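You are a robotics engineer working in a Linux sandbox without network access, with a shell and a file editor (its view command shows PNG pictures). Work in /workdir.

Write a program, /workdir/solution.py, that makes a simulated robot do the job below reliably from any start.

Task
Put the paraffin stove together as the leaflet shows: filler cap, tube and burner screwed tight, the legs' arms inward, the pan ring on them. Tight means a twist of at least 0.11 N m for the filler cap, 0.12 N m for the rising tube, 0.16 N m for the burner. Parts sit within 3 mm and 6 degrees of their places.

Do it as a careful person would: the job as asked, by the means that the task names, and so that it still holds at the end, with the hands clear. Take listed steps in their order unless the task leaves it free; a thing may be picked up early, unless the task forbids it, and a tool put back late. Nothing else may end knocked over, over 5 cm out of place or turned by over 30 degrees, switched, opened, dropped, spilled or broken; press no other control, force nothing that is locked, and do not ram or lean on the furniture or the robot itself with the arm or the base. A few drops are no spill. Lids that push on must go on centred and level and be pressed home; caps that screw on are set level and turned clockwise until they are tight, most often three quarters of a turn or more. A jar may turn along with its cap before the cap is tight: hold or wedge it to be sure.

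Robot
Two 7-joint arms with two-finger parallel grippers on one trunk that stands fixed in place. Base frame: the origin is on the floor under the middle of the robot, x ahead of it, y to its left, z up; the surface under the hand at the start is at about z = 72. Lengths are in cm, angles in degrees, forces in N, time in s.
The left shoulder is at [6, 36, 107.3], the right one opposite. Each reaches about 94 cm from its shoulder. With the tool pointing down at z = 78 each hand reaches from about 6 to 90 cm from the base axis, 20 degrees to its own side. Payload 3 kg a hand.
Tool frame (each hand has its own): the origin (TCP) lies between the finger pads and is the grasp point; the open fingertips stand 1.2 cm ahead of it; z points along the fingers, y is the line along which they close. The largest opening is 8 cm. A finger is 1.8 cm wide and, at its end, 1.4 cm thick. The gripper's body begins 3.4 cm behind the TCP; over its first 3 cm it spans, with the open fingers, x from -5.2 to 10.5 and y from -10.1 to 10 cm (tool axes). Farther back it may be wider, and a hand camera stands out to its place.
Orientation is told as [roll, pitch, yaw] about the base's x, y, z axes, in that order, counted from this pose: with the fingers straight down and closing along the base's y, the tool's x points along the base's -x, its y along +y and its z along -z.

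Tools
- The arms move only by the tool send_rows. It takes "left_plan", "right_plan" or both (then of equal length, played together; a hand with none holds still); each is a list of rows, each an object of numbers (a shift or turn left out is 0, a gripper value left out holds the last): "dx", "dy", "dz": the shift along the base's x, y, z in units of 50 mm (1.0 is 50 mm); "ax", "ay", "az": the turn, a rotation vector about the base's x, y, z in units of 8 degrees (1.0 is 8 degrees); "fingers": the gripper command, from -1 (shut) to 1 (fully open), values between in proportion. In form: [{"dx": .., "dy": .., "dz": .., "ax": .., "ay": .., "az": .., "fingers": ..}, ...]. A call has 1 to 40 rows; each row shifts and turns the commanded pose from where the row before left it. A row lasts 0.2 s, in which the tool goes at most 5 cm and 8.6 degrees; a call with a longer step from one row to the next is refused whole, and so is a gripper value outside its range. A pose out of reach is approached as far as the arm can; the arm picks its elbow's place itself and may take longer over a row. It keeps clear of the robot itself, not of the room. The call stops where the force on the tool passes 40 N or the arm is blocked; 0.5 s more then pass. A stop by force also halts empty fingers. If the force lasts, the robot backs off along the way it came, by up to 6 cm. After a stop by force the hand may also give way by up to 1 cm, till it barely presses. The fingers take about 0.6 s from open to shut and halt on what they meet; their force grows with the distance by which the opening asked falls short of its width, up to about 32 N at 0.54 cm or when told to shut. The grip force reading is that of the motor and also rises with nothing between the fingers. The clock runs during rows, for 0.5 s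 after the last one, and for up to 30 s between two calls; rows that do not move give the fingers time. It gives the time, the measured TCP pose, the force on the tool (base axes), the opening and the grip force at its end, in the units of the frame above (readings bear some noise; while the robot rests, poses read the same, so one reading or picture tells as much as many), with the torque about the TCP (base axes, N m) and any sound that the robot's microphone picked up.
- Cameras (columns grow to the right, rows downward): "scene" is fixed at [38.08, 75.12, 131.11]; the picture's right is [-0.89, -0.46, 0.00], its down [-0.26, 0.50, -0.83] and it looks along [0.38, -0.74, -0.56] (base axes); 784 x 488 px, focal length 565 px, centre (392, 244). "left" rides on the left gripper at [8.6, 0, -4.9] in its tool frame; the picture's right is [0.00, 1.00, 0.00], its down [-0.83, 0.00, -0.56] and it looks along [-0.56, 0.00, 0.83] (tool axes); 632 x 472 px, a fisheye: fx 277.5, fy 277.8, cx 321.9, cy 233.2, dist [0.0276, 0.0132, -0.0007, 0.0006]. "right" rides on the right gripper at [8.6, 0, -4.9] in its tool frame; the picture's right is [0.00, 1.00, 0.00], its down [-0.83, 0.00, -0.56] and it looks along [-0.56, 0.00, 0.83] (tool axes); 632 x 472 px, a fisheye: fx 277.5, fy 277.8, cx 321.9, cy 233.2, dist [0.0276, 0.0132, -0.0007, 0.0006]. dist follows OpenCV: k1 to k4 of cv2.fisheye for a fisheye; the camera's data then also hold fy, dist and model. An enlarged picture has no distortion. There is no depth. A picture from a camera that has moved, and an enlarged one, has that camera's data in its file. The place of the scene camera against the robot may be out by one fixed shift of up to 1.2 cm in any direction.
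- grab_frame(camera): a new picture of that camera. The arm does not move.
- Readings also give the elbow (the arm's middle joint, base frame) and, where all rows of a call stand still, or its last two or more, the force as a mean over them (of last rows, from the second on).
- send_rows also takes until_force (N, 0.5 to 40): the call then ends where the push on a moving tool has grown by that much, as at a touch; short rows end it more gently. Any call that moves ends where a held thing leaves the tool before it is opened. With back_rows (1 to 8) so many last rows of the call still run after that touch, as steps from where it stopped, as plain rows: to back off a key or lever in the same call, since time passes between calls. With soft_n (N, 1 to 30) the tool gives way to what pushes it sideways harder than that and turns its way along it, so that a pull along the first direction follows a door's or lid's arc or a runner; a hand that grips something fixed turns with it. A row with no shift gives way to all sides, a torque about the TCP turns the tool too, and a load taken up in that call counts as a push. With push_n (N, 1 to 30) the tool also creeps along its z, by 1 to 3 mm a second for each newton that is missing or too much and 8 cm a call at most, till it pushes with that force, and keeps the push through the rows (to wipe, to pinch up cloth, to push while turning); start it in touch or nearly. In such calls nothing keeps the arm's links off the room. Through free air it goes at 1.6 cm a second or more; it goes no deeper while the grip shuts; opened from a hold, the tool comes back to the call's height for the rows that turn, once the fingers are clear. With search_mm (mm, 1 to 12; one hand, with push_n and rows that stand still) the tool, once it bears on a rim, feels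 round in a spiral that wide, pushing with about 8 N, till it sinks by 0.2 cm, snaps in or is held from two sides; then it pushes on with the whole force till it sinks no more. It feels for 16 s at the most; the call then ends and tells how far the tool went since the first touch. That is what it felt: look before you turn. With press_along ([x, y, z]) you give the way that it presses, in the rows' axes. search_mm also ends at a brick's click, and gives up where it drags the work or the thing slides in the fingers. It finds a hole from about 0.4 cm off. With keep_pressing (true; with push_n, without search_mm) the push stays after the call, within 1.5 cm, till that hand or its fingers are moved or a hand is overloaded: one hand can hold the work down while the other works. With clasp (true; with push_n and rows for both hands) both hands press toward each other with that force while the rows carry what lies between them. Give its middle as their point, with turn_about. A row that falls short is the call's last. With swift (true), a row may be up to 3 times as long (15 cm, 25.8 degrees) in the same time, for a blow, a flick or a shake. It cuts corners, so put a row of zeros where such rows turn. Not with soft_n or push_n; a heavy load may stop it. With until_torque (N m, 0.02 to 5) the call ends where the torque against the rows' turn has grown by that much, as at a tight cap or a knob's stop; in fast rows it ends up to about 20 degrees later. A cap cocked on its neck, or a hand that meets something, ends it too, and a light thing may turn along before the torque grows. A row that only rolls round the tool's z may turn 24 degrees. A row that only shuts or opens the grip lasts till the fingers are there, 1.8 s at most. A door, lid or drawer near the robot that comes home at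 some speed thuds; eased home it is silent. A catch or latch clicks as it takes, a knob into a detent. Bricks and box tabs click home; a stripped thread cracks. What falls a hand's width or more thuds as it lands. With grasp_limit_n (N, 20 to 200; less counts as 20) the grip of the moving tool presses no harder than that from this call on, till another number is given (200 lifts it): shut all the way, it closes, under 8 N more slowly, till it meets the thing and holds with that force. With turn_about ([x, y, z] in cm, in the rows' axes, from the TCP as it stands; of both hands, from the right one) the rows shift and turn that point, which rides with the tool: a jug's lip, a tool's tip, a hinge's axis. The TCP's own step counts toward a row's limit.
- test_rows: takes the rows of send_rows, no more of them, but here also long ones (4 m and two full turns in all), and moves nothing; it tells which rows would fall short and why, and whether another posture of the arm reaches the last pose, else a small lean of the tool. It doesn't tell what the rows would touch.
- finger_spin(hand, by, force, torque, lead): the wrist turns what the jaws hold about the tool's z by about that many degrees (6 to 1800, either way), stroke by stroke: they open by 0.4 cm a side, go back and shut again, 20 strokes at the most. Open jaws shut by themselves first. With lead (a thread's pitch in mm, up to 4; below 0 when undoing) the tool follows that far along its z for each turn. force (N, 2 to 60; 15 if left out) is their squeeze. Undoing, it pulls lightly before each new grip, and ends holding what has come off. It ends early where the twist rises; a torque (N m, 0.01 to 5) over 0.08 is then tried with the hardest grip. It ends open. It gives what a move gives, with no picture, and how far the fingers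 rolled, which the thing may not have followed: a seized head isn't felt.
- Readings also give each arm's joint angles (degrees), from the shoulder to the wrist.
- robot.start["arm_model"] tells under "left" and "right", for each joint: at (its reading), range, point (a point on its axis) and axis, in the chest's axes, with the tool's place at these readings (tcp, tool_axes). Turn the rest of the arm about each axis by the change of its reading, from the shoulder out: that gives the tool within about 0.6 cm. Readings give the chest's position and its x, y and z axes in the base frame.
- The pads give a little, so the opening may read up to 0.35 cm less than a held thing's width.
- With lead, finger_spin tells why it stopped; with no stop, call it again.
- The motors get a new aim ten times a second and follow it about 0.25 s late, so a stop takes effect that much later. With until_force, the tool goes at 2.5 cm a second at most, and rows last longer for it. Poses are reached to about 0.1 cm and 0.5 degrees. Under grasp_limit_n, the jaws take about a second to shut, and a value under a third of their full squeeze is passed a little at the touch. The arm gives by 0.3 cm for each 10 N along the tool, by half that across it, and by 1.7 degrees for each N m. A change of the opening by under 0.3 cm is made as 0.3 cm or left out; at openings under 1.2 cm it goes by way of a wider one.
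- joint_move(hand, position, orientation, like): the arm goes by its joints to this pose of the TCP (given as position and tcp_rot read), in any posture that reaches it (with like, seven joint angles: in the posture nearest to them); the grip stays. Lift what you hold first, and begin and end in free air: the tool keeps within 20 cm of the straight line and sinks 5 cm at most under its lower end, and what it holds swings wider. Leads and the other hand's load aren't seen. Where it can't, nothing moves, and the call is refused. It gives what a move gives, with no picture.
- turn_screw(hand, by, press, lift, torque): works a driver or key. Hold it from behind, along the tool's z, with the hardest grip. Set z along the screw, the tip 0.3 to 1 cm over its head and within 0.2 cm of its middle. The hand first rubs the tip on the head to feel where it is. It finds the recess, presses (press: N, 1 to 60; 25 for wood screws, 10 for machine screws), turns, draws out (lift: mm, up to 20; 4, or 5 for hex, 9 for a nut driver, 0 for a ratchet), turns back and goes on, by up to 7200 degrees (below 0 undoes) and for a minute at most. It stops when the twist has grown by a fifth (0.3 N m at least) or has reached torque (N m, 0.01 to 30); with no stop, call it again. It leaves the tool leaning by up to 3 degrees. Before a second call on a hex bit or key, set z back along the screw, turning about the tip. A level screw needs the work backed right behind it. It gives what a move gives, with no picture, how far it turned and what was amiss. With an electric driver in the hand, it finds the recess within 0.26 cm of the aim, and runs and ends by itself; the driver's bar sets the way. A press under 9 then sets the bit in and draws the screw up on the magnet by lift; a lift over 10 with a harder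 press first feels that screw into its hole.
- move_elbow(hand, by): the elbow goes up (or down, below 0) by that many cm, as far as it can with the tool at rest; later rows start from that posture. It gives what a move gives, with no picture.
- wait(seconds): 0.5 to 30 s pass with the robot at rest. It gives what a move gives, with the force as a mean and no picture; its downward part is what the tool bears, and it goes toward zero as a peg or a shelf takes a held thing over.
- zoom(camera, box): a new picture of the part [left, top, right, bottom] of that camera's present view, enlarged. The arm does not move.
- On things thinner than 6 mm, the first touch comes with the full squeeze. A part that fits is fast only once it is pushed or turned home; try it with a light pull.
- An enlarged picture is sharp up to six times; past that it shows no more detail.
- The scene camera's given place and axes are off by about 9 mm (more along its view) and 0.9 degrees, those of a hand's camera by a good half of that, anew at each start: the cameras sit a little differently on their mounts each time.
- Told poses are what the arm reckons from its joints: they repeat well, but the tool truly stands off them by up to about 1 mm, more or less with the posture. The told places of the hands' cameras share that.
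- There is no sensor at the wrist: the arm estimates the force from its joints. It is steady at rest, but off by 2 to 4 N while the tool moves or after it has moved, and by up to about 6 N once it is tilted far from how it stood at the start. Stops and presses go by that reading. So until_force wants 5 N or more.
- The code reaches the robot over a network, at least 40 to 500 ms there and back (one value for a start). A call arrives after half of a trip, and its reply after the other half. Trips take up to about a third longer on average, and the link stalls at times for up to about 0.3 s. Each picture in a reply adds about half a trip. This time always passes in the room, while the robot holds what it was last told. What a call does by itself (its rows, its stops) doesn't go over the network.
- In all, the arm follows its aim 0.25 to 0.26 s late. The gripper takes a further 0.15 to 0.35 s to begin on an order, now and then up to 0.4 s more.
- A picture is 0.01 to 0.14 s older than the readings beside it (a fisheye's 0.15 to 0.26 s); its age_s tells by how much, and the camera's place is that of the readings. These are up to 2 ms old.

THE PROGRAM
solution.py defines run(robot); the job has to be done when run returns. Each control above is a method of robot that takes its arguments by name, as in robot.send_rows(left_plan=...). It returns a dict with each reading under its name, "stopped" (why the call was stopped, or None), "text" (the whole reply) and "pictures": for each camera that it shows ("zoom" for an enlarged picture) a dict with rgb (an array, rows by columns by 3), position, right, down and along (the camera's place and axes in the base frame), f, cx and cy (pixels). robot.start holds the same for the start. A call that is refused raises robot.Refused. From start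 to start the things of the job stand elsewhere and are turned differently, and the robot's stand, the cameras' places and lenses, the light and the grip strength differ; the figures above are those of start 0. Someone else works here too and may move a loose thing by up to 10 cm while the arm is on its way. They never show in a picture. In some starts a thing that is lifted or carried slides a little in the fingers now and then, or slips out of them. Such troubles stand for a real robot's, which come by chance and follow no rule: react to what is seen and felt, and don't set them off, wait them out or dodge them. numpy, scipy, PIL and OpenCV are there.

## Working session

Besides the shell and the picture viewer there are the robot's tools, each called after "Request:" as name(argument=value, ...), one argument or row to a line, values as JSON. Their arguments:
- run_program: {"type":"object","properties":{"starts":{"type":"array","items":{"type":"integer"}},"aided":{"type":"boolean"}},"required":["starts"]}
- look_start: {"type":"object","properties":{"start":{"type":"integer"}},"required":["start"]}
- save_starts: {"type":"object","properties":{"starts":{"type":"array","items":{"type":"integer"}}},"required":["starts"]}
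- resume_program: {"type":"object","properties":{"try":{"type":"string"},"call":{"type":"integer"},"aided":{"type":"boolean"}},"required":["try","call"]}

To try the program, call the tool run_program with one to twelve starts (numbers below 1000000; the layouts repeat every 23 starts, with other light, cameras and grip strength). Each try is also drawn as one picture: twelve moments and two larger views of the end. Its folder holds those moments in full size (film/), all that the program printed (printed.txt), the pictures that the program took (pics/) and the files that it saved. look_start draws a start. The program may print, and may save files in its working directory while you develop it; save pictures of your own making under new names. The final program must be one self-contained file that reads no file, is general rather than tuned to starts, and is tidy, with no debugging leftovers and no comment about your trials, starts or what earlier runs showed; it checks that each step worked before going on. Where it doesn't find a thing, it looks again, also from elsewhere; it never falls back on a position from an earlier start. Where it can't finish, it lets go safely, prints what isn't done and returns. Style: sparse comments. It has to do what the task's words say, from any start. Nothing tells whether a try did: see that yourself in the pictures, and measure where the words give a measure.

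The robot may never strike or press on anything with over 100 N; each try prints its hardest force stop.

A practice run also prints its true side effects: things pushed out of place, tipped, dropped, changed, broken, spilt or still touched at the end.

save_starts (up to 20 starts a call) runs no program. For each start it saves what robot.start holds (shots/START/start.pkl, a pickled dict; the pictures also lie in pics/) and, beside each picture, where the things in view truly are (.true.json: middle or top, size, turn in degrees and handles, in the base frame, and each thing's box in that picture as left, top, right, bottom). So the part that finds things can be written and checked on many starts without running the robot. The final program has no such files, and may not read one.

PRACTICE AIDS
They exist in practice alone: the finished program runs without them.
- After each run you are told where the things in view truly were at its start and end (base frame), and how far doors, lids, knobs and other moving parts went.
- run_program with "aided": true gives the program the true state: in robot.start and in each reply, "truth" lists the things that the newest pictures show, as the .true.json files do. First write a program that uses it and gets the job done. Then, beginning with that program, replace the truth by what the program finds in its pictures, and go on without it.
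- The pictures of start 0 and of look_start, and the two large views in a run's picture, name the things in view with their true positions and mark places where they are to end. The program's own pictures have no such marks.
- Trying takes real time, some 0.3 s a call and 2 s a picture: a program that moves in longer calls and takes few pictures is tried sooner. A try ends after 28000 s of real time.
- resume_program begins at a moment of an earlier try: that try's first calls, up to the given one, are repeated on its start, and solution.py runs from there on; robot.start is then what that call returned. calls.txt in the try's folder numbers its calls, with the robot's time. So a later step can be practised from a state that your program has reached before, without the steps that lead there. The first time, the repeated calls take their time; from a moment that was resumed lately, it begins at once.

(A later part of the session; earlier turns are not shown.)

```bash
cd /workdir/dev; cat p5_plan.py p6_bench.py
```

```text
# ---------------------------------------------------------------- choosing grips and ways

SCREWED = ("filler cap", "rising tube", "burner")
BITES = {"filler cap": (0.7, 2.13), "rising tube": (1.8, 2.13), "spirit cup": (0.7, 4.4), "burner": (3.0, 4.2),
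         "inner cap": (0.7, 2.5), "outer cap": (1.0, 3.6)}
STEEP, LEANING, SLANTED, CROSSWISE = ([tilt * way for tilt in tilts for way in (1, -1)]
                                      for tilts in ((10,), (18, 26, 31, 36), (42, 48, 52), (62, 69, 74, 90, 106, 111, 118, 132, 138)))
STEEP.append(0)
TILTS = STEEP + LEANING + SLANTED + CROSSWISE + [159, -159, 180]
PAD_CORNERS = np.array([(x, 0, 1.25) for x in (-0.88, 0.88)])
BACK_OFF = 5.0
LET_GO = 0.9
SPIN_RADIUS = 12.6

Plan = collections.namedtuple("Plan", "cost side grip width start goal")


def holds(name):
    """Where the fingers may take a thing: a frame whose y is the closing line, the width there and a cost."""
    if name in SMALL:
        lengthwise = [pose(middle(name), LYING @ rot(EZ * turn)) for turn in (90, 270)]
        return [(pose((0, 0, BITES[name][0])), BITES[name][1], 0.0)] + [(T, 2 * T[2, 3], 1.5) for T in lengthwise]
    if name == "pan ring":
        return [(flat(0, 5.6, 0.4, turn), 1.41, 0.0) for turn in (0, 180)]
    if name == "tank":
        return ([(S @ flat(out, 0, 2.8, turn), 1.1, out) for S in SOCKETS for out in (0.28, 0.8) for turn in (0, 180)]
                + [(flat(*FILLER_AT, z, turn), 2.2, 4.0) for z in (7.75, 8.05) for turn in range(0, 360, 30)])
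    across_arm = [(-1.45, 15.25, 3.9, 0), (-1.45, 15.6, 3.9, 1.5)]
    across_shaft = [(0, z, 1, 3 + abs(z - 9) / 6) for z in (3, 5.5, 8, 10.5, 12.9)]
    return [(flat(x, 0, z, turn), width, cost) for turn in (90, 270) for x, z, width, cost in across_arm + across_shaft]


def spins(name, T):
    """The poses that the thing can't be told from, as far as their y is level."""
    if name not in SMALL and name != "pan ring":
        return [T]
    if abs(T[2, 2]) < 0.99:
        return [T @ flat(0, 0, 0, heading(T[2, :2]) + a) for a in (0, 180)]
    return [T @ flat(0, 0, 0, a) for a in range(0, 360, 30 if PROFILES[name][0] == 12 else 15)]


def skews(name, T):
    """The poses into which closing fingers turn a small part on its side, if they come down askew."""
    turns = (20, -20) if name in SMALL and abs(T[2, 2]) < 0.5 else ()
    return [S for turn in turns for S in spins(name, turned(T, apply(T, middle(name)), EZ * turn))]


def hand_boxes(opening, swept=0.0):
    boxes = [((-3.2, -10.3, -11), (3.2, 10.3, -3.4)), ((0, -2.4, -9.2), (11.3, 2.4, -3.9)),
             ((-5.4, -3, -9), (0, 3, -4.3)), ((-5, -5, -25), (5, 5, -9))]
    for x, near, far, back, tip in ((1.1, 1.0, 2.7, -3.4, -1.8), (1.0, 0.7, 2.1, -1.8, -0.6), (0.88, 0, 1.45, -0.6, 1.25)):
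        boxes += [((-x, opening / 2 + near, back), (x, opening / 2 + far, tip)),
                  ((-x, -opening / 2 - far, back), (x, -opening / 2 - near, tip))]
    return np.array(boxes) - [(0, 0, swept), (0, 0, 0)]


def box_gaps(T, boxes, cloud):
    local = np.float32(apply(inv(T), cloud))
    local = local[((local > boxes[:, 0].min(0) - 3) & (local < boxes[:, 1].max(0) + 3)).all(1), None]
    outside = np.maximum(np.maximum(np.float32(boxes[:, 0]) - local, local - np.float32(boxes[:, 1])), 0)
    return np.sqrt((outside * outside).sum(-1).min(0, initial=9.0))


class Room:
    """The table and a cloud of points on all that a hand must keep clear of."""

    def __init__(self, cloud):
        self.cloud, self.tree = cloud, cKDTree(cloud)

    def gaps(self, side, T, boxes):
        """Clearance of the forearm and of each of the hand's boxes, from the things and from the table."""
        joint = T[:3, 3] - 20.7 * T[:3, 2]
        length, way = wrist(side, T[:3, 3], T[:3, 2])
        across = np.cross(way, T[:3, 2])
        joint = joint + 8.8 * way
        rise = 0.5 * np.sqrt(max(0.0, 1 - (length / FULL_REACH) ** 2))
        forearm = unit(unit(SHOULDERS[side] - joint) + EZ * rise)
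        balls = np.array([joint + a * forearm + b * across for a in (0, 8, 16, 24) for b in (-4, 4)])
        things = np.r_[self.tree.query(balls)[0].min() - 6, box_gaps(T, boxes, self.cloud)]
        lowest = apply(T, boxes.mean(1))[:, 2] - (boxes[:, 1] - boxes[:, 0]) / 2 @ abs(T[2, :3])
        return things, np.r_[balls[:, 2].min() - 6, lowest] - TABLE

    def cost(self, side, T, boxes):
        """How awkward a pose is for the arm; infinite where it can't be taken."""
        (length, way), back = wrist(side, T[:3, 3], T[:3, 2]), SHOULDERS[side] - T[:3, 3]
        low, high = ROLL_RANGE[side]
        spare, play = FULL_REACH - length, min(roll_of(side, T) - low, high - roll_of(side, T))
        wrist_flips = angle(back, -T[:3, 2]) < 8 or way[:2] @ unit(back[:2]) < 0.3
        if spare < 0.5 or play < 0 or wrist_flips:
            return np.inf
        things, table = self.gaps(side, T, boxes)
        if min(things[:5].min(), table[:5].min()) < 0.5 or min(things.min(), table.min()) < 0.08:
            return np.inf
        near = np.r_[np.minimum(things, table)[:5] / 2.5, things[5:] / 0.8]
        return ((np.clip(1 - near, 0, 1) ** 2).sum() * 2 + 2 * max(0, 1 - spare / 6) ** 2 + max(0, 1.5 - spare) + max(0, 1 - play / 50) ** 2
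                + abs(roll_of(side, T)) / 400 + (angle(T[:3, 2], -EZ) / 45) ** 2)


def raised(name, grip, T):
    """The grip, moved up just enough for the fingertips to clear what the thing rests on in the pose T."""
    floor = max(TABLE, apply(T, MESHES[name].V)[:, 2].min())
    height = apply(T @ grip, PAD_CORNERS)[:, 2].min() - floor
    return shifted(grip, T[2, :3] * max(0.0, (0.17 if name in SMALL else 0.12) - height))


def plans(name, T, goals, room, tilts=TILTS, riders=()):
    """The ways to take a thing at T and put it at one of the goals, best first."""
    found, own = [], np.concatenate([MESHES[name].cloud, *riders])
    square, askew, ends = spins(name, T), skews(name, T), [S for goal in goals for S in spins(name, goal)]
    flattest = 0.4 if T[2, 2] < -0.7 else 0.55
    for (hold, width, extra), tilt in itertools.product(holds(name), tilts):
        grip = hold @ pose(R=rot(EY * tilt) @ DOWN)
        from_above = [[S for S in poses if (S @ grip)[2, 2] < -flattest] for poses in (square + askew * (not extra), ends)]
        if not all(from_above):
            continue
        for poses in from_above:
            grip = raised(name, grip, poses[0])
        if box_gaps(grip, hand_boxes(width + 0.6, BACK_OFF), own).min() < 0.12:
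            continue
        taking, leaving = hand_boxes(width + 1.4, BACK_OFF), hand_boxes(width + LET_GO, BACK_OFF)
        for side in SHOULDERS:
            picks = [(room.cost(side, S @ grip, taking) + angle(S[:3, 2], T[:3, 2]) / 7, S) for S in from_above[0]]
            picks = [p for p in picks if p[0] < np.inf]
            places = [(room.cost(side, S @ grip, leaving), S) for S in from_above[1]] if picks else []
            pairs = [(a + b + extra + 0.5 * bool(tilt % 90) + abs(roll_of(side, A @ grip) - roll_of(side, B @ grip)) / 300, A, B)
                     for a, A in sorted(picks, key=first)[:4] for b, B in sorted(places, key=first)[:4] if b < np.inf]
            found += [Plan(cost, side, grip, width, A, B) for cost, A, B in sorted(pairs, key=first)[:2]]
    return sorted(found, key=first)


def strain(side, P):
    """By how much an arm with its fingers straight down would reach past its easy range at the points P."""
    return np.maximum(norm(P[..., :2] - SHOULDERS[side][:2], axis=-1) - 73, 0)


def view_pose(point, distance, elevation, azimuth):
    """The tool's pose from which its camera looks straight at a point."""
    R = rot(EZ * azimuth) @ rot(EY * (elevation - 55.8)) @ DOWN
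    return pose(np.array(point) - R @ (distance * np.array([-0.562, 0, 0.827]) + (8.6, 0, -4.9)), R)


# ---------------------------------------------------------------- what is known of the table

THINGS = ("tank", "holder") + ORDER
PARKED = {"left": pose((40, 40, 104), DOWN), "right": pose((40, -40, 104), DOWN)}
OUTLOOKS = [[(76, 33, 74, 0), (76, 3, 74, -12), (76, -28, 74, 0)],
            [(72, 44, 70, 20), (72, 18, 66, -25), (72, -12, 66, 25), (72, -38, 70, -20)],
            [(80, 26, 62, 25), (66, 26, 84, 0), (66, 0, 84, -20), (80, -4, 62, 30), (66, -24, 84, 0)]]
SURE = collections.defaultdict(lambda: 0.6, {"tank": 0.52, "holder": 0.5, "pan ring": 0.5})
THREAD = {"filler cap": 0.45, "rising tube": 0.5, "burner": 0.5}


class Trouble(Exception):
    """A step didn't go as planned; it may be tried again."""


def extent(name):
    return min(norm(MESHES[name].V - middle(name), axis=1).max(), 8.5)


def aligned(name, goal, T):
    """The goal, turned about its axis to match T where the thing is round."""
    M = inv(goal) @ T
    return goal if name in LEGS else goal @ flat(0, 0, 0, heading((M[0, 0] + M[1, 1], M[1, 0] - M[0, 1])))


def alike(name, A, B):
    """Whether a thing takes up the same space at two poses, each of which may be None."""
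    if A is B or A is None or B is None:
        return A is B
    return cKDTree(apply(A, MESHES[name].cloud)).query(apply(B, MESHES[name].cloud))[0].max() < 0.8


def in_place(name, T, goal):
    off = inv(goal) @ T
    if name in LEGS:
        return norm(off[:2, 3]) < 0.55 and abs(off[2, 3]) < 0.35 and norm(rotvec(off)) < 12
    return norm(off[:2, 3]) < 0.22 and abs(off[2, 3]) < 0.22 and angle(off[:3, 2], EZ) < 6


def fit_standing_leg(T, views, blockers):
    """Fits a leg that stands in a slot, where it may lean a few degrees any way."""
    mesh, pivot, ticks = MESHES[LEGS[0]], apply(T, (0, 0, 1.3)), np.arange(-4.5, 4.6, 0.25)
    leans = np.array(list(itertools.product(ticks, ticks[6:-6], [0]))) @ T[:3, :3].T
    probe = Probe(mesh.near(LEG_TOP, 5), T, views[0], 0, blockers)
    if len(probe.P) < 12:
        return T, 0.0
    uv, width = views[0].project(pivot + (probe.P - pivot) @ rot(-leans)), max(1.0, 0.04 * views[0].scale(apply(T, LEG_TOP)))
    step = norm(views[0].sample(uv + width * probe.normal) - views[0].sample(uv - width * probe.normal), axis=-1)
    match = (step ** 2 / (step ** 2 + 150)).mean(1).reshape(len(ticks), -1)
    peaks = np.flatnonzero(match == ndimage.maximum_filter(match, 3))
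    return max((fit(mesh, turned(T, pivot, leans[k]), views, (0.1, 0.1, 0.06, 1, 1, 2), blockers)
                for k in sorted(peaks, key=lambda k: -match.flat[k])[:5]), key=second)


class Bench:
    def __init__(self, robot):
        readings = dict(robot.start)
        self.arms = {side: Arm(robot, side, readings) for side in SHOULDERS}
        self.loose, self.mounted, self.held, self.propped = {}, {}, None, None
        self.bare = np.zeros(GRID.shape[:2], bool)
        self.leaflet = 0.0, flat(92, 0, TABLE)
        self.lost_at, self.upset, self.rounds = [], set(), 0
        self.overviews = collections.deque(maxlen=21)

    def poses(self):
        known = dict(self.loose)
        if "tank" in known:
            known.update({name: known["tank"] @ T for name, T in self.mounted.items()})
        return known

    def missing(self):
        return [name for name in THINGS if name not in self.loose and name not in self.mounted
                and not (self.held and self.held.name == name)]

    def forget(self, name):
        for leg in LEGS:
            if name == "holder" and self.in_holder(leg):
                del self.loose[leg]
        if name in self.loose:
            self.lost_at.append(self.loose.pop(name)[:2, 3])

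    def lose(self, name, T):
        """Notes that a part may have fallen from the pose T."""
        self.upset.add(name)
        self.lost_at.append(T[:2, 3])

    def in_holder(self, name):
        return name in LEGS and name in self.loose and "holder" in self.loose and self.loose[name][2, 2] > 0.95 and any(
            norm(apply(self.loose["holder"], S[:3, 3]) - self.loose[name][:3, 3]) < 1 for S in SLOTS)

    def free_slots(self):
        slots = [self.loose["holder"] @ S for S in SLOTS if "holder" in self.loose]
        return [S for S in slots if all(norm(S[:3, 3] - self.loose[leg][:3, 3]) > 1.5 for leg in LEGS if leg in self.loose)]

    def slot_poses(self):
        return [S @ flat(0, 0, 0, turn) for S in self.free_slots() for turn in (0, 180)]

    def seats(self, name):
        tank = self.loose["tank"]
        if name not in LEGS:
            return [tank @ pose(SEATS[name])]
        return [tank @ S for S in SOCKETS
                if all(norm((S - self.mounted[leg])[:2, 3]) > 2 for leg in LEGS if leg in self.mounted)]

    def resting_seats(self, name):
        """Where a part comes to rest when it is set on the stove."""
        return [shifted(S, EZ * THREAD.get(name, 0)) for S in self.seats(name)]

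    def room(self, *without):
        board = np.array([(0.55 * h, y, h) for h in range(0, 28) for y in range(-70, 50)], float)
        return Room(np.concatenate([apply(self.leaflet[1], board)] + [
            apply(T, MESHES[name].cloud) for name, T in self.poses().items() if name not in without]))

    def blockers(self, arm, name, table=True):
        faces = [arm.blockers()]
        if self.held and self.held.name != name:
            faces.append(MESHES[self.held.name].faces_at(self.held.T))
        return faces + [MESHES[other].faces_at(T) for other, T in self.poses().items() if table and other != name]

    def region(self):
        """The cells of the grid where the stove's things may be."""
        return (GRID[..., 1] > -52) & ((apply(inv(self.leaflet[1]), GRID)[..., 0] < -1.5) | (self.leaflet[0] < 0.3))

    def margin(self):
        """For each cell of the grid, how far it lies inside the usable part of the table."""
        labels, _ = ndimage.label(ndimage.binary_opening(self.bare, iterations=3))
        top = np.argwhere(labels == np.bincount(labels[labels > 0]).argmax())
        inside = cv2.fillConvexPoly(np.zeros(labels.shape, np.uint8), cv2.convexHull(np.int32(top[:, ::-1])), 1) > 0
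        return ndimage.distance_transform_edt(inside & self.region()) * CELL

    # moving about

    def way(self, arm, goal, opening, lowest):
        """Two corners that take the hand up, across and down to the goal, as low as is safe."""
        room, boxes, start = self.room(), hand_boxes(opening), arm.aim
        base = max(start[2, 3], goal[2, 3], lowest)
        for level in base + np.arange(0, 25, 1.5):
            A, B = (shifted(T, EZ * (level - T[2, 3])) for T in (start, goal))
            if all(self.passes(room, arm, T, boxes) for T in arm.between(A, B, 1.5, 10)):
                return A, B
        raise Trouble("there is no clear way")

    def passes(self, room, arm, T, boxes):
        if min(gaps.min() for gaps in room.gaps(arm.side, T, boxes)) < 0.9:
            return False
        if not self.held or self.held.arm is not arm:
            return True
        load = apply(T @ self.held.H, MESHES[self.held.name].cloud[::3])
        return load[:, 2].min() > TABLE + 0.9 and room.tree.query(load, distance_upper_bound=1.0)[0].min() > 0.9

    def park(self, arm):
        if norm(arm.aim[:3, 3] - PARKED[arm.side][:3, 3]) > 2:
            self.move(arm, PARKED[arm.side], 8, TABLE + 24)

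    def make_room(self, arm):
        self.park(next(other for other in self.arms.values() if other is not arm))

    def reaches(self, arm, *targets):
        self.make_room(arm)
        return arm.can_reach(*targets)

    def travel(self, arm, goal, opening=None, lowest=0.0):
        self.make_room(arm)
        self.move(arm, goal, opening, lowest)

    def move(self, arm, goal, opening, lowest):
        A, B = self.way(arm, goal, max(arm.opening, opening or 0), lowest)
        stopped = arm.go(A, step=2.5) if norm(A - arm.aim) > 0.1 else None
        C = shifted(goal, EZ * (np.clip(TABLE + 21, goal[2, 3], B[2, 3]) - goal[2, 3]))
        stopped = stopped or arm.go(B, C, opening=opening, step=3)
        stopped = stopped or (arm.go(goal, step=1.5, until_force=15) if C[2, 3] > goal[2, 3] + 0.01 else None)
        off = inv(goal) @ arm.T
        if stopped or norm(off[:3, 3]) > 0.8 or norm(rotvec(off)) > 3:
            self.lost_at.append(arm.T[:2, 3])
            raise Trouble(stopped or f"the {arm.side} hand fell short")

    # looking

    def inspect(self, arm, name, T, spread, search=0.6):
        """Looks closely at a thing near the pose T; returns its pose and how well that matches."""
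        blockers = self.blockers(arm, name)
        if name in LEGS and T[2, 2] > 0.95:
            return fit_standing_leg(T, [arm.look(apply(T, LEG_TOP), 3.8), arm.look(apply(T, (0, 0, 4.5)), 3)], blockers)
        view = arm.look(apply(T, middle(name)), extent(name) + 0.4 + search)
        return fit(MESHES[name], T, [view], spread, blockers, search)

    def survey(self, wanted=THINGS):
        """Looks where things were lost and then all over the table, each time from other places. Tells if all were found."""
        def absent():
            return [name for name in self.missing() if name in wanted]

        self.overviews.clear()
        for place in self.lost_at[-3:]:
            for elevation, azimuth in ((77, 0), (62, 35), (62, -35)):
                if absent():
                    self.scan(place, elevation, azimuth)
        self.lost_at.clear()
        for _ in OUTLOOKS:
            if not absent():
                break
            for x, y, elevation, azimuth in OUTLOOKS[self.rounds % len(OUTLOOKS)]:
                if absent() or not self.rounds:
                    self.scan((x, y), elevation, azimuth)
            self.rounds += 1
            self.upset.update(absent())
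        return not absent()

    def scan(self, place, elevation=74, azimuth=0, arm=None):
        """Checks the known things in a wide picture and looks for the others. Tells whether anything has changed."""
        point = np.array([*np.clip(place, (66, -40), (80, 44)), TABLE])
        arm = self.held.arm if self.held else arm or self.arms["left" if point[1] > -2 else "right"]
        outlooks = [view_pose(point, 42, lower, azimuth) for lower in range(elevation, 40, -3)]
        outlooks = [T for T in outlooks if wrist(arm.side, T[:3, 3], T[:3, 2])[0] < 69]
        if not outlooks:
            return False
        self.travel(arm, outlooks[0], None if self.held else 8, TABLE + 24)
        seen, before = Overview(arm.look(point, 26), np.concatenate(self.blockers(arm, None, False))), dict(self.loose)
        self.bare |= seen.bare_table()
        if self.leaflet[0] < 0.6:
            self.leaflet = max(self.leaflet, seen.leaflet_foot(), key=first)
        seen.cover(self.poses())
        for name, T in before.items():
            on_table = apply(T, MESHES[name].V)[:, 2].min() < TABLE + 0.5 and name != self.propped
            if name in self.loose and on_table and seen.share_seen(name, T) > (0.5 if name == "tank" else 0.7):
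                rating, _, there = seen.refit(name, T)
                if rating < 0.22 or norm(apply(there, middle(name)) - apply(T, middle(name))) > 0.45:
                    self.forget(name)
        for group in (["tank"], ["holder"], ["pan ring"], SMALL, LEGS):
            seen.cover(self.poses())
            self.identify(arm, seen, [name for name in group if name in self.missing()])
            if group == ["holder"]:
                self.check_slots(arm, seen)
                self.check_stove(seen)
                self.check_seats(arm, seen)
        self.overviews.append(seen)
        if not self.missing():
            self.lost_at.clear()
        return not all(alike(name, self.loose.get(name), before.get(name)) for name in THINGS)

    def identify(self, arm, seen, names):
        names = names[:1] if names and names[0] in LEGS else names
        guesses = [g for name in names for g in seen.guesses(name, name in self.upset, self.region()) if g[0] > 0.25]
        guesses.sort(key=first, reverse=True)
        while guesses:
            centre = apply(guesses[0][2], middle(guesses[0][1]))
            close = [norm((apply(T, middle(name)) - centre)[:2]) < 2.5 for _, name, T in guesses]
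            rivals = list(itertools.compress(guesses, close))[:8]
            if names == ["tank"]:
                rivals = [(0, "tank", rivals[0][2] @ flat(0, 0, 0, turn)) for turn in (0, 120, 240)]
            view, rated = arm.look(centre, max(extent(name) for _, name, _ in rivals) + 1.2), []
            for _, name, T in rivals:
                tilt = 0 if abs(T[2, 2]) > 0.9 or name in LEGS else 3
                riders = [MESHES[part].faces_at(T @ S) for part, S in self.mounted.items() if name == "tank"]
                T, score = fit(MESHES[name], T, [view], (0.3, 0.3, 0.02 + tilt / 50, tilt, tilt, 8), seen.blockers(name) + riders, 0.4)
                rated.append((score * (1 + seen.contrast(name, T)), score, name, T))
            _, score, name, T = max(rated, key=first)
            if score > SURE[name]:
                self.loose[name] = T
                seen.cover(self.poses())
            guesses = [g for g, c in zip(guesses, close) if not c and g[1] not in self.loose]

    def check_slots(self, arm, seen):
        """Looks for missing legs in the holder."""
        for S in self.free_slots():
            names = [name for name in LEGS if name in self.missing()]
            if names and seen.view.inside(seen.view.project(apply(S, LEG_TOP)), 30):
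                view = arm.look(apply(S, middle(names[0])), 8.5)
                T, score = max((fit_standing_leg(S @ flat(0, 0, 0, turn), [view], seen.blockers(names[0]))
                                for turn in (0, 180)), key=second)
                if score > SURE[names[0]] and not seen.lacks(names[0], T, 0):
                    self.loose[names[0]] = T
                    seen.cover(self.poses())

    def check_stove(self, seen):
        """Notes the parts that have come off the stove."""
        if "tank" in self.loose and seen.share_seen("tank", self.loose["tank"]) > 0.5:
            for name, T in self.poses().items():
                if name in self.mounted and name in TINTS and seen.lacks(name, T, 0.7):
                    del self.mounted[name]
                    self.lose(name, T)

    def check_seats(self, arm, seen):
        """Looks whether the part that was lost has come to sit on the stove."""
        due = next((name for name in ORDER if name not in self.mounted), None)
        for name in LEGS if due in LEGS else [due]:
            for seat in self.resting_seats(name) if name in self.upset and "tank" in self.loose else ():
                if name in self.missing() and seen.view.inside(seen.view.project(seat[:3, 3]), 60):
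                    self.find_on(arm, name, seat, "tank", 0.72)

    def find_on(self, arm, name, seat, base, sure):
        """Looks for a part at a seat and notes how it sits there; False if it isn't seen."""
        T, score = self.inspect(arm, name, seat, (0.15, 0.15, 0.06, 2, 2, 6 if name in SCREWED[:2] else 0), 0.4)
        if score >= sure and base == "tank" and in_place(name, T, seat):
            self.mounted[name] = inv(self.loose["tank"]) @ (T if name in LEGS else aligned(name, seat, T))
        elif score >= sure:
            self.loose[name] = T
        return score >= sure
```

```bash
cd /workdir/dev; cat p7_hands.py
```

```text
# ---------------------------------------------------------------- taking and placing

ENTRY = {"filler cap": 0.45, "rising tube": 0.5, "spirit cup": 1.3, "burner": 0.5, "inner cap": 0.8, "outer cap": 1.3,
         "pan ring": 0.8, **dict.fromkeys(LEGS, 3.0)}
RECEIVER = {"spirit cup": "rising tube", "burner": "rising tube", "inner cap": "burner", "outer cap": "burner"}
NUDGES = ((0, 0), (0, 0), (0.16, 0), (-0.16, 0), (0, 0.14), (0, -0.14))


class Held:
    """A thing in a hand. H is its pose in the tool's frame; base is what it goes on, or None for the table."""

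    def __init__(self, arm, name, T, goal=None, base=None):
        self.arm, self.name, self.H, self.width = arm, name, inv(arm.T) @ T, arm.opening
        self.goal, self.base, self.tries, self.lifted = goal, base, 0, False

    @property
    def T(self):
        return self.arm.T @ self.H


def slips(name, H, up):
    """Poses into which a thing may have slid or sagged from the pose H in the fingers."""
    if name == "pan ring":
        pivot = min(apply(H, MESHES[name].cloud), key=norm)
        return [turned(H, pivot, unit(np.cross(up, H[:3, 3])) * sag + EY * turn)
                for sag in range(-3, 19, 3) for turn in (0, 6, -6, 12, -12)]
    drops, turns = ((0, 0.6, 1.2, 1.8), (0, 5, -5, 12, -12)) if name in LEGS else ((0, 0.5), (0, 7, -7, 15, -15, 25, -25))
    return [turned(shifted(H, -up * drop), np.zeros(3), EY * turn) for drop in drops for turn in turns]


def fit_held_leg(H, views, blockers):
    """Fits a leg in the fingers. Its foot is taken to be the first clear edge on the way down its middle."""
    mesh, view = MESHES[LEGS[0]], views[0]
    H = fit(mesh.near(LEG_TOP, 13), H, views, (0.03, 0.08, 0.03, 1.5, 0.1, 1), blockers)[0]
    H = max((fit(mesh.near(LEG_TOP, 3), shifted(H, H[:3, :3] @ d), views[1:], (0.3, 0.02, 0.3, 0, 1, 0), blockers, search)
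             for d, search in (((0, 0, 0), 0), ((0, 0, 0), 0.4), ((0, 0, 0.35), 0), ((0, 0, -0.35), 0))), key=second)[0]
    x, y, _ = apply(inv(H), view.eye)
    face = np.array([0.5 * np.sign(x), 0, 0] if abs(x) > abs(y) else [0, 0.2 * np.sign(y), 0])
    line = apply(H, face + np.outer(np.arange(4, -4, -0.02), EZ))
    colour = view.sample(view.project(line[:, None] + np.outer((-0.07, 0, 0.07), EY))).mean(1)
    colour = np.log(colour + 8)
    colour = ndimage.gaussian_filter1d(colour - 0.7 * colour.mean(1, keepdims=True), 1, axis=0)
    slope = norm(colour[4:] - colour[:-4], axis=1)
    ends = np.flatnonzero((slope > 0.11) & (slope == ndimage.maximum_filter1d(slope, 9)))
    if len(ends):
        foot, ray = apply(H, face), unit(line[ends[0] + 2] - view.eye)
        seen = view.eye + np.outer(np.arange(5, 35, 0.01), ray)
        H = swung(H, np.zeros(3), foot, seen[abs(norm(seen, axis=1) - norm(foot)).argmin()])
    return fit(mesh, H, views, (0.03, 0.05, 0.03, 1, 0.1, 1), blockers)


class Hands(Bench):
    def choose(self, name, goals, tilts=TILTS):
        return self.first_reachable(plans(name, self.loose[name], goals, self.room(name), tilts))

    def first_reachable(self, options):
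        for plan in options[:14]:
            arm, pick, place = self.arms[plan.side], plan.start @ plan.grip, plan.goal @ plan.grip
            level = max(pick[2, 3], place[2, 3]) + 5
            if self.reaches(arm, shifted(pick, -BACK_OFF * pick[:3, 2]), pick,
                            *(shifted(T, EZ * (level - T[2, 3])) for T in (pick, place)), place):
                return plan
        return None

    def take(self, name, plan, base=None):
        """Grips the thing as planned; False if anything turns out to have been moved."""
        arm, pick = self.arms[plan.side], plan.start @ plan.grip
        if self.scan(apply(plan.start, middle(name))[:2], arm=arm) or self.missing():
            return False
        self.travel(arm, shifted(pick, -BACK_OFF * pick[:3, 2]), min(plan.width + 1.6, 8), TABLE + 22)
        T, score = self.locate(arm, name, self.loose[name], pick[:3, 3])
        T = min(spins(name, T) + skews(name, T), key=lambda S: norm(rotvec(inv(S) @ plan.start)))
        if score < SURE[name] or norm(apply(T, plan.grip[:3, 3]) - pick[:3, 3]) > 1.0:
            self.forget(name)
            return False
        self.loose[name] = T
        pick = T @ raised(name, plan.grip, T)
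        stopped = arm.go(shifted(pick, -2.5 * pick[:3, 2]), step=1.5, until_force=12) or arm.go(pick, step=0.4, until_force=10)
        if stopped and norm(arm.T[:3, 3] - pick[:3, 3]) > 0.25:
            self.withdraw(arm)
            self.forget(name)
            raise Trouble(f"the fingers met something beside the {name}")
        if not stopped:
            arm.settle(pick)
        if name in LEGS and T[2, 2] < 0.5:
            arm.go(shifted(arm.aim, -0.4 * EZ), step=0.1, until_force=6)
            arm.go(shifted(arm.aim, 0.05 * EZ))
        arm.grip(0, grasp_limit_n=200)
        if not -0.4 < arm.opening - plan.width < 0.25:
            self.release(arm)
            self.forget(name)
            raise Trouble(f"the fingers missed the {name}")
        self.held = Held(arm, name, T, plan.goal, base)
        self.held.H[1, 3] -= apply(self.held.H, plan.grip[:3, 3])[1]
        if name != "tank":
            del self.loose[name]
        return True

    def locate(self, arm, name, T, spot):
        """The exact pose of a loose thing, seen from just above the spot where it is to be gripped."""
        if name == "tank":
            view = arm.look((spot + T[:3, 3]) / 2 + EZ, 7)
            return fit(MESHES[name], T, [view], (0.3, 0.3, 0.06, 0, 0, 2), self.blockers(arm, name), 0.5)
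        if name in LEGS and T[2, 2] < 0.95:
            return fit(MESHES[name], T, [arm.look(spot, 7)], (0.3, 0.3, 0.04, 0, 0, 2), self.blockers(arm, name), 0.5)
        tilt = 0 if abs(T[2, 2]) > 0.999 else 3
        return self.inspect(arm, name, T, (0.4, 0.4, 0.06, tilt, tilt, 6 if tilt or name in SCREWED[:2] else 0))

    def withdraw(self, arm):
        arm.go(shifted(arm.aim, -BACK_OFF * arm.aim[:3, 2]), step=1.5)

    def release(self, arm):
        arm.grip(min(arm.opening + LET_GO, 8))
        if self.held and self.held.arm is arm:
            self.held = None
        self.withdraw(arm)

    def free_fingers(self):
        """Opens a hand that was left gripping something that it isn't carrying."""
        for arm in self.arms.values():
            if arm.opening > 0.2 and arm.squeeze > 10 and not (self.held and self.held.arm is arm):
                self.release(arm)

    def check_hold(self):
        held = self.held
        if held and (held.arm.opening < held.width - min(0.7, held.width / 2) or held.arm.squeeze < 5):
            self.held = None
            self.lose(held.name, held.T)
            raise Trouble(f"the {held.name} slipped out of the fingers")

    def measure(self):
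        """Sees how the held thing sits in the fingers."""
        self.check_hold()
        held, arm, name = self.held, self.held.arm, self.held.name
        mesh, to_tool = MESHES[name], inv(arm.T)
        blockers = [apply(to_tool, faces) for faces in self.blockers(arm, name)]

        def views(*balls):
            return [View(arm.look(apply(held.T, point), radius).picture, arm.mount) for point, radius in balls]

        def refit(H, spread, search):
            return fit_held_leg(H, seen, blockers) if name in LEGS else fit(mesh, H, seen, spread, blockers, search)

        seen = views(((0, 0, 1.5), 3.5), (LEG_TOP, 3.8)) if name in LEGS else views((middle(name), extent(name) + 0.8))
        H, score = refit(held.H, (0.15, 0.08, 0.12, 1, 2, 1), 0.3)
        if score < (0.88 if name in LEGS else 0.78):
            H, score = max([(H, score + 0.02)] + [refit(S, (0.3, 0.1, 0.3, 3, 4, 3), 0.5 * (name != "pan ring"))
                                                  for S in slips(name, held.H, to_tool[:3, 2])], key=second)
        if score < SURE[name]:
            raise Trouble(f"the {name} can't be made out in the fingers")
        held.H = H

    def sight(self, arm, goal, base, part=None):
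        """Looks at the spot that takes a part; returns the goal as it is seen now, or None if its base has gone."""
        for name, radius in ((part or base, 3.2), (base, 9)):
            T, spot = self.poses()[name], goal[:3, 3] + EZ * (2.3 if goal[2, 3] < TABLE + 4 else -0.5)
            if radius > 5:
                spot = apply(T, middle(name))
            found, score = fit(MESHES[name].near(apply(inv(T), spot), radius + 0.5), T, [arm.look(spot, radius + 0.5)],
                               (0.3, 0.3, 0.06, 0, 0, 0.3 if radius < 5 else 1.5), self.blockers(arm, name), 0.45)
            if score > (0.55 if radius < 5 else 0.45):
                change = found @ inv(T)
                self.loose[base] = change @ self.loose[base]
                return change @ goal
        self.forget(base)
        return None

    def lift(self):
        """Raises the gripped thing. A leg is first set upright, so that it doesn't jam in its slot."""
        held, arm, T = self.held, self.held.arm, self.held.T
        start, height = arm.aim, 4 if held.name == "pan ring" else 1.5
        slot = next((S for S in self.free_slots() if held.name in LEGS and norm((S - T)[:3, 3]) < 1 and T[2, 2] > 0.95), None)
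        if held.name in LEGS and T[2, 2] > 0.95:
            pivot = apply(T, (0, 0, 1.3))
            start, height = swung(start, pivot, pivot + T[:3, 2], pivot + EZ), 3.6
        stopped = arm.go(start, shifted(start, EZ * height), step=0.5)
        if stopped or (slot is not None and self.sight(arm, slot, "holder") is None):
            self.check_hold()
            arm.go(start, step=0.2, until_force=6)
            self.release(arm)
            self.lose(held.name, held.T)
            raise Trouble(f"the {held.name} didn't come away cleanly")
        held.lifted = True
        if held.name == "pan ring":
            self.measure()

    def carry(self, goal, height):
        self.travel(self.held.arm, shifted(goal, EZ * height) @ inv(self.held.H))

    def lower(self, goal):
        """Lowers the held thing straight onto the goal; returns by how much it stays above it."""
        held, arm, gap = self.held, self.held.arm, np.inf
        for limit in (6, 8, 10):
            stopped = arm.go(shifted(arm.aim, -EZ * (held.T[2, 3] - goal[2, 3] + 0.15)), step=0.12, until_force=limit)
            self.check_hold()
            before, gap = gap, held.T[2, 3] - goal[2, 3]
            if not stopped or gap < 0.1 or gap > before - 0.05:
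                break
        return gap

    def suitable(self, goals):
        """The pose, of those that are as good as the goals, that suits the present grip best."""
        held, room = self.held, self.room()
        arm, boxes, rated = held.arm, hand_boxes(held.width + LET_GO, BACK_OFF), []
        for goal in goals:
            upright = held.name not in LEGS and abs(goal[2, 2]) > 0.99
            for S in spins(held.name, aligned(held.name, goal, held.T)) if upright else [aligned(held.name, goal, T) for T in spins(held.name, goal)]:
                tool = shifted(S, EZ * 0.15) @ inv(held.H)
                change = norm(rotvec(inv(held.goal) @ S)) / 30 + norm((held.goal - S)[:3, 3]) / 5
                rated.append((room.cost(arm.side, tool, boxes) + change, S, tool))
        for cost, S, tool in sorted(rated, key=first)[:6]:
            if cost < np.inf and arm.can_reach(shifted(tool, EZ * 5), tool):
                return S
        return None

    def set_down(self, goal):
        name, arm = self.held.name, self.held.arm
        self.carry(goal, 1.2)
        self.measure()
        goal = aligned(name, goal, self.held.T)
        arm.go(shifted(goal, EZ * 0.5) @ inv(self.held.H), step=0.5, turn=4)
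        self.lower(goal)
        T = pose((*self.held.T[:2, 3], goal[2, 3]), goal[:3, :3])
        self.release(arm)
        self.loose[name], score = self.locate(arm, name, T, T[:3, 3])
        if score < SURE[name]:
            self.forget(name)

    def insert(self, goal):
        held, arm, name, base = self.held, self.held.arm, self.held.name, self.held.base
        self.carry(goal, ENTRY[name] + 1.5)
        goal = self.sight(arm, goal, base, RECEIVER.get(name))
        if goal is None:
            raise Trouble(f"the {base} isn't where it was")
        planned = goal @ inv(held.H)
        self.measure()
        goal = aligned(name, goal, held.T)
        if norm(rotvec(inv(planned) @ goal @ inv(held.H))) > 8:
            raise Trouble(f"the {name} has turned in the fingers")
        across = unit(arm.T[:3, 1] * (1, 1, 0))
        nudge = np.array(NUDGES[(held.tries - 1) % len(NUDGES)]) @ [np.cross(across, EZ), across]
        above = shifted(goal, nudge + EZ * (ENTRY[name] + 0.4)) @ inv(held.H)
        arm.go(shifted(above, EZ * 0.6), above, step=0.4, turn=3)
        arm.settle(above)
        gap = self.lower(goal)
        if gap > (0.7 if name in LEGS else 0.25):
            arm.go(shifted(above, EZ), step=0.6)
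            raise Trouble(f"the {name} didn't go home")
        self.release(arm)
        if not self.find_on(arm, name, goal, base, SURE[name] - 0.05):
            self.lose(name, goal)
            raise Trouble(f"the {name} isn't where it was put")

    def deliver(self):
        """Tries once to put the held thing where it is to go; after many tries, puts it aside."""
        held = self.held
        held.tries += 1
        if not held.lifted:
            self.lift()
        if self.lost_at and not self.missing():
            self.scan(self.lost_at.pop())
        if not self.survey([held.base or "tank"]):
            raise Trouble(f"the {held.base or 'tank'} isn't found")
        if held.base == "tank":
            goals = self.resting_seats(held.name)
        elif held.base == "holder":
            goals = self.slot_poses()
        elif held.tries == 1:
            goals = [held.goal]
        else:
            turns = [R for posture in postures(held.name, True) for R in posture[::2]]
            goals = [resting(held.name, R, *spot) for spot in self.spots(held.name, held.T) for R in turns]
        goal = self.suitable(goals) if held.tries <= len(NUDGES) + 1 else None
        if goal is not None:
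            held.goal = goal
            return self.insert(goal) if held.base else self.set_down(goal)
        if held.base is None and held.tries > 1:
            raise Trouble(f"there is no place for the {held.name}")
        held.base, held.tries = "holder" if held.name in LEGS and held.base == "tank" else None, 1

    def spots(self, name, here, shun=None):
        """Free places on the table for a thing, the handiest first."""
        P, radius = GRID[::4, ::4], min(extent(name), 6.5)
        others = np.concatenate([apply(T, MESHES[other].cloud) for other, T in self.poses().items() if other != name]
                                + ([] if shun is None else [shun]))
        gap, tall = (cKDTree(cloud[:, :2]).query(P[..., :2])[0] for cloud in (others, others[others[:, 2] > TABLE + 4.5]))
        reach = np.minimum(*(strain(side, P) + strain(side, self.loose["tank"][:3, 3]) for side in SHOULDERS))
        cost = norm(P - here[:3, 3], axis=-1) / 10 + reach + np.maximum(5.5 + radius - gap, 0) + np.maximum(11.5 - tall, 0) / 4
        cost[(gap < radius + 2.5) | (self.margin()[::4, ::4] < radius + 3)] = np.inf
        for _ in range(6):
            best = np.unravel_index(cost.argmin(), cost.shape)
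            if cost[best] < np.inf:
                yield P[best][:2]
            cost[norm(P - P[best], axis=-1) < 5] = np.inf

    def stopovers(self, name, shun):
        """Resting poses from which a thing can be put in its place, with their bases, the best first."""
        room, seats, here, rated = self.room(name), self.resting_seats(name), self.loose[name], []
        fallen, side = here[2, 2] < 0.7, rot(EX * 90 * np.sign(here[2, 1])) if name in LEGS else LYING
        turns = [rot(EZ * turn) @ side for turn in range(0, 360, 30) if abs(here[2, 2]) < 0.7]
        if name in LEGS:
            for S in self.slot_poses():
                onward = plans(name, S, seats, room)
                if onward or fallen:
                    rated.append((onward[0].cost - 20 if onward else -10, S, "holder"))
            seats = seats + self.slot_poses()
        elif here[2, 2] < -0.7:
            return self.tumbles(name, shun)
        elif name != "rising tube" or not fallen:
            turns.append(np.eye(3))
        for (rank, spot), R in itertools.product(enumerate(self.spots(name, here, shun)), turns):
            T = resting(name, R, *spot)
            onward = plans(name, T, seats, room, STEEP if R[2, 2] > 0.7 else SLANTED)
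            if onward or shun is not None:
                rated.append((rank / 2 + (onward[0].cost if onward else 30), T, None))
        return sorted(rated, key=first)[:30]

    def tumbles(self, name, shun):
        """For a part that is upside down: poses just over the table from which it falls on its side or base."""
        room, here, rated = self.room(name), self.loose[name], []
        for rank, spot in enumerate(self.spots(name, here, shun)):
            rated.append((30 + rank, resting(name, UPSIDE_DOWN, *spot), None))
            goals = [pose((*spot, TABLE + 3.9), rot(EZ * turn) @ rot(EY * 95)) @ pose(-middle(name)) for turn in range(0, 360, 20)]
            rated += [(rank / 2 + plan.cost, plan.goal, None) for plan in plans(name, here, goals, room)[:3]]
        return sorted(rated, key=first)

    def shift(self, name, shun=None):
        """Starts to put a thing where, and how, it is easier to take. False if there is no way to."""
        here = self.loose[name]
        for _, T, base in self.stopovers(name, shun) if plans(name, here, [here], self.room(name)) else ():
            plan = self.choose(name, [T])
            if plan:
                self.take(name, plan, base)
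                return True
        return False

    def put_down_here(self):
        if self.held:
            arm = self.held.arm
            arm.go(shifted(arm.aim, -EZ * (arm.aim[2, 3] - TABLE)), step=0.3, until_force=7)
            arm.grip(min(arm.opening + 1.5, 8))
            self.release(arm)

    def lay_flat(self, name, T):
        """Pinches a part that leans at about the pose T and lets it settle on a free place; False if it can't be got at."""
        tipped = [R @ rot(EZ * 20) for R in postures(name, True)[0][::8]]
        goals = [shifted(resting(name, R, *spot), 1.5 * EZ) for spot in self.spots(name, T) for R in tipped]
        plan = self.first_reachable([p for p in plans(name, T, goals, self.room()) if name not in LEGS or p.width < 2])
        if not plan:
            return False
        arm, pick = self.arms[plan.side], plan.start @ plan.grip
        self.travel(arm, shifted(pick, -BACK_OFF * pick[:3, 2]), plan.width + 1.8, TABLE + 22)
        if arm.go(shifted(pick, pick[:3, 2]), step=0.25, until_force=7):
            arm.go(shifted(arm.aim, -0.15 * pick[:3, 2]))
        arm.grip(0, grasp_limit_n=200)
        self.held = Held(arm, name, plan.start)
        try:
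            if arm.opening < 0.1 or arm.go(shifted(arm.aim, 4 * EZ), step=0.4, until_force=10):
                raise Trouble(f"the {name} couldn't be lifted")
            self.carry(plan.goal, 3)
        finally:
            self.put_down_here()
            self.lose(name, arm.T)
        return True
```

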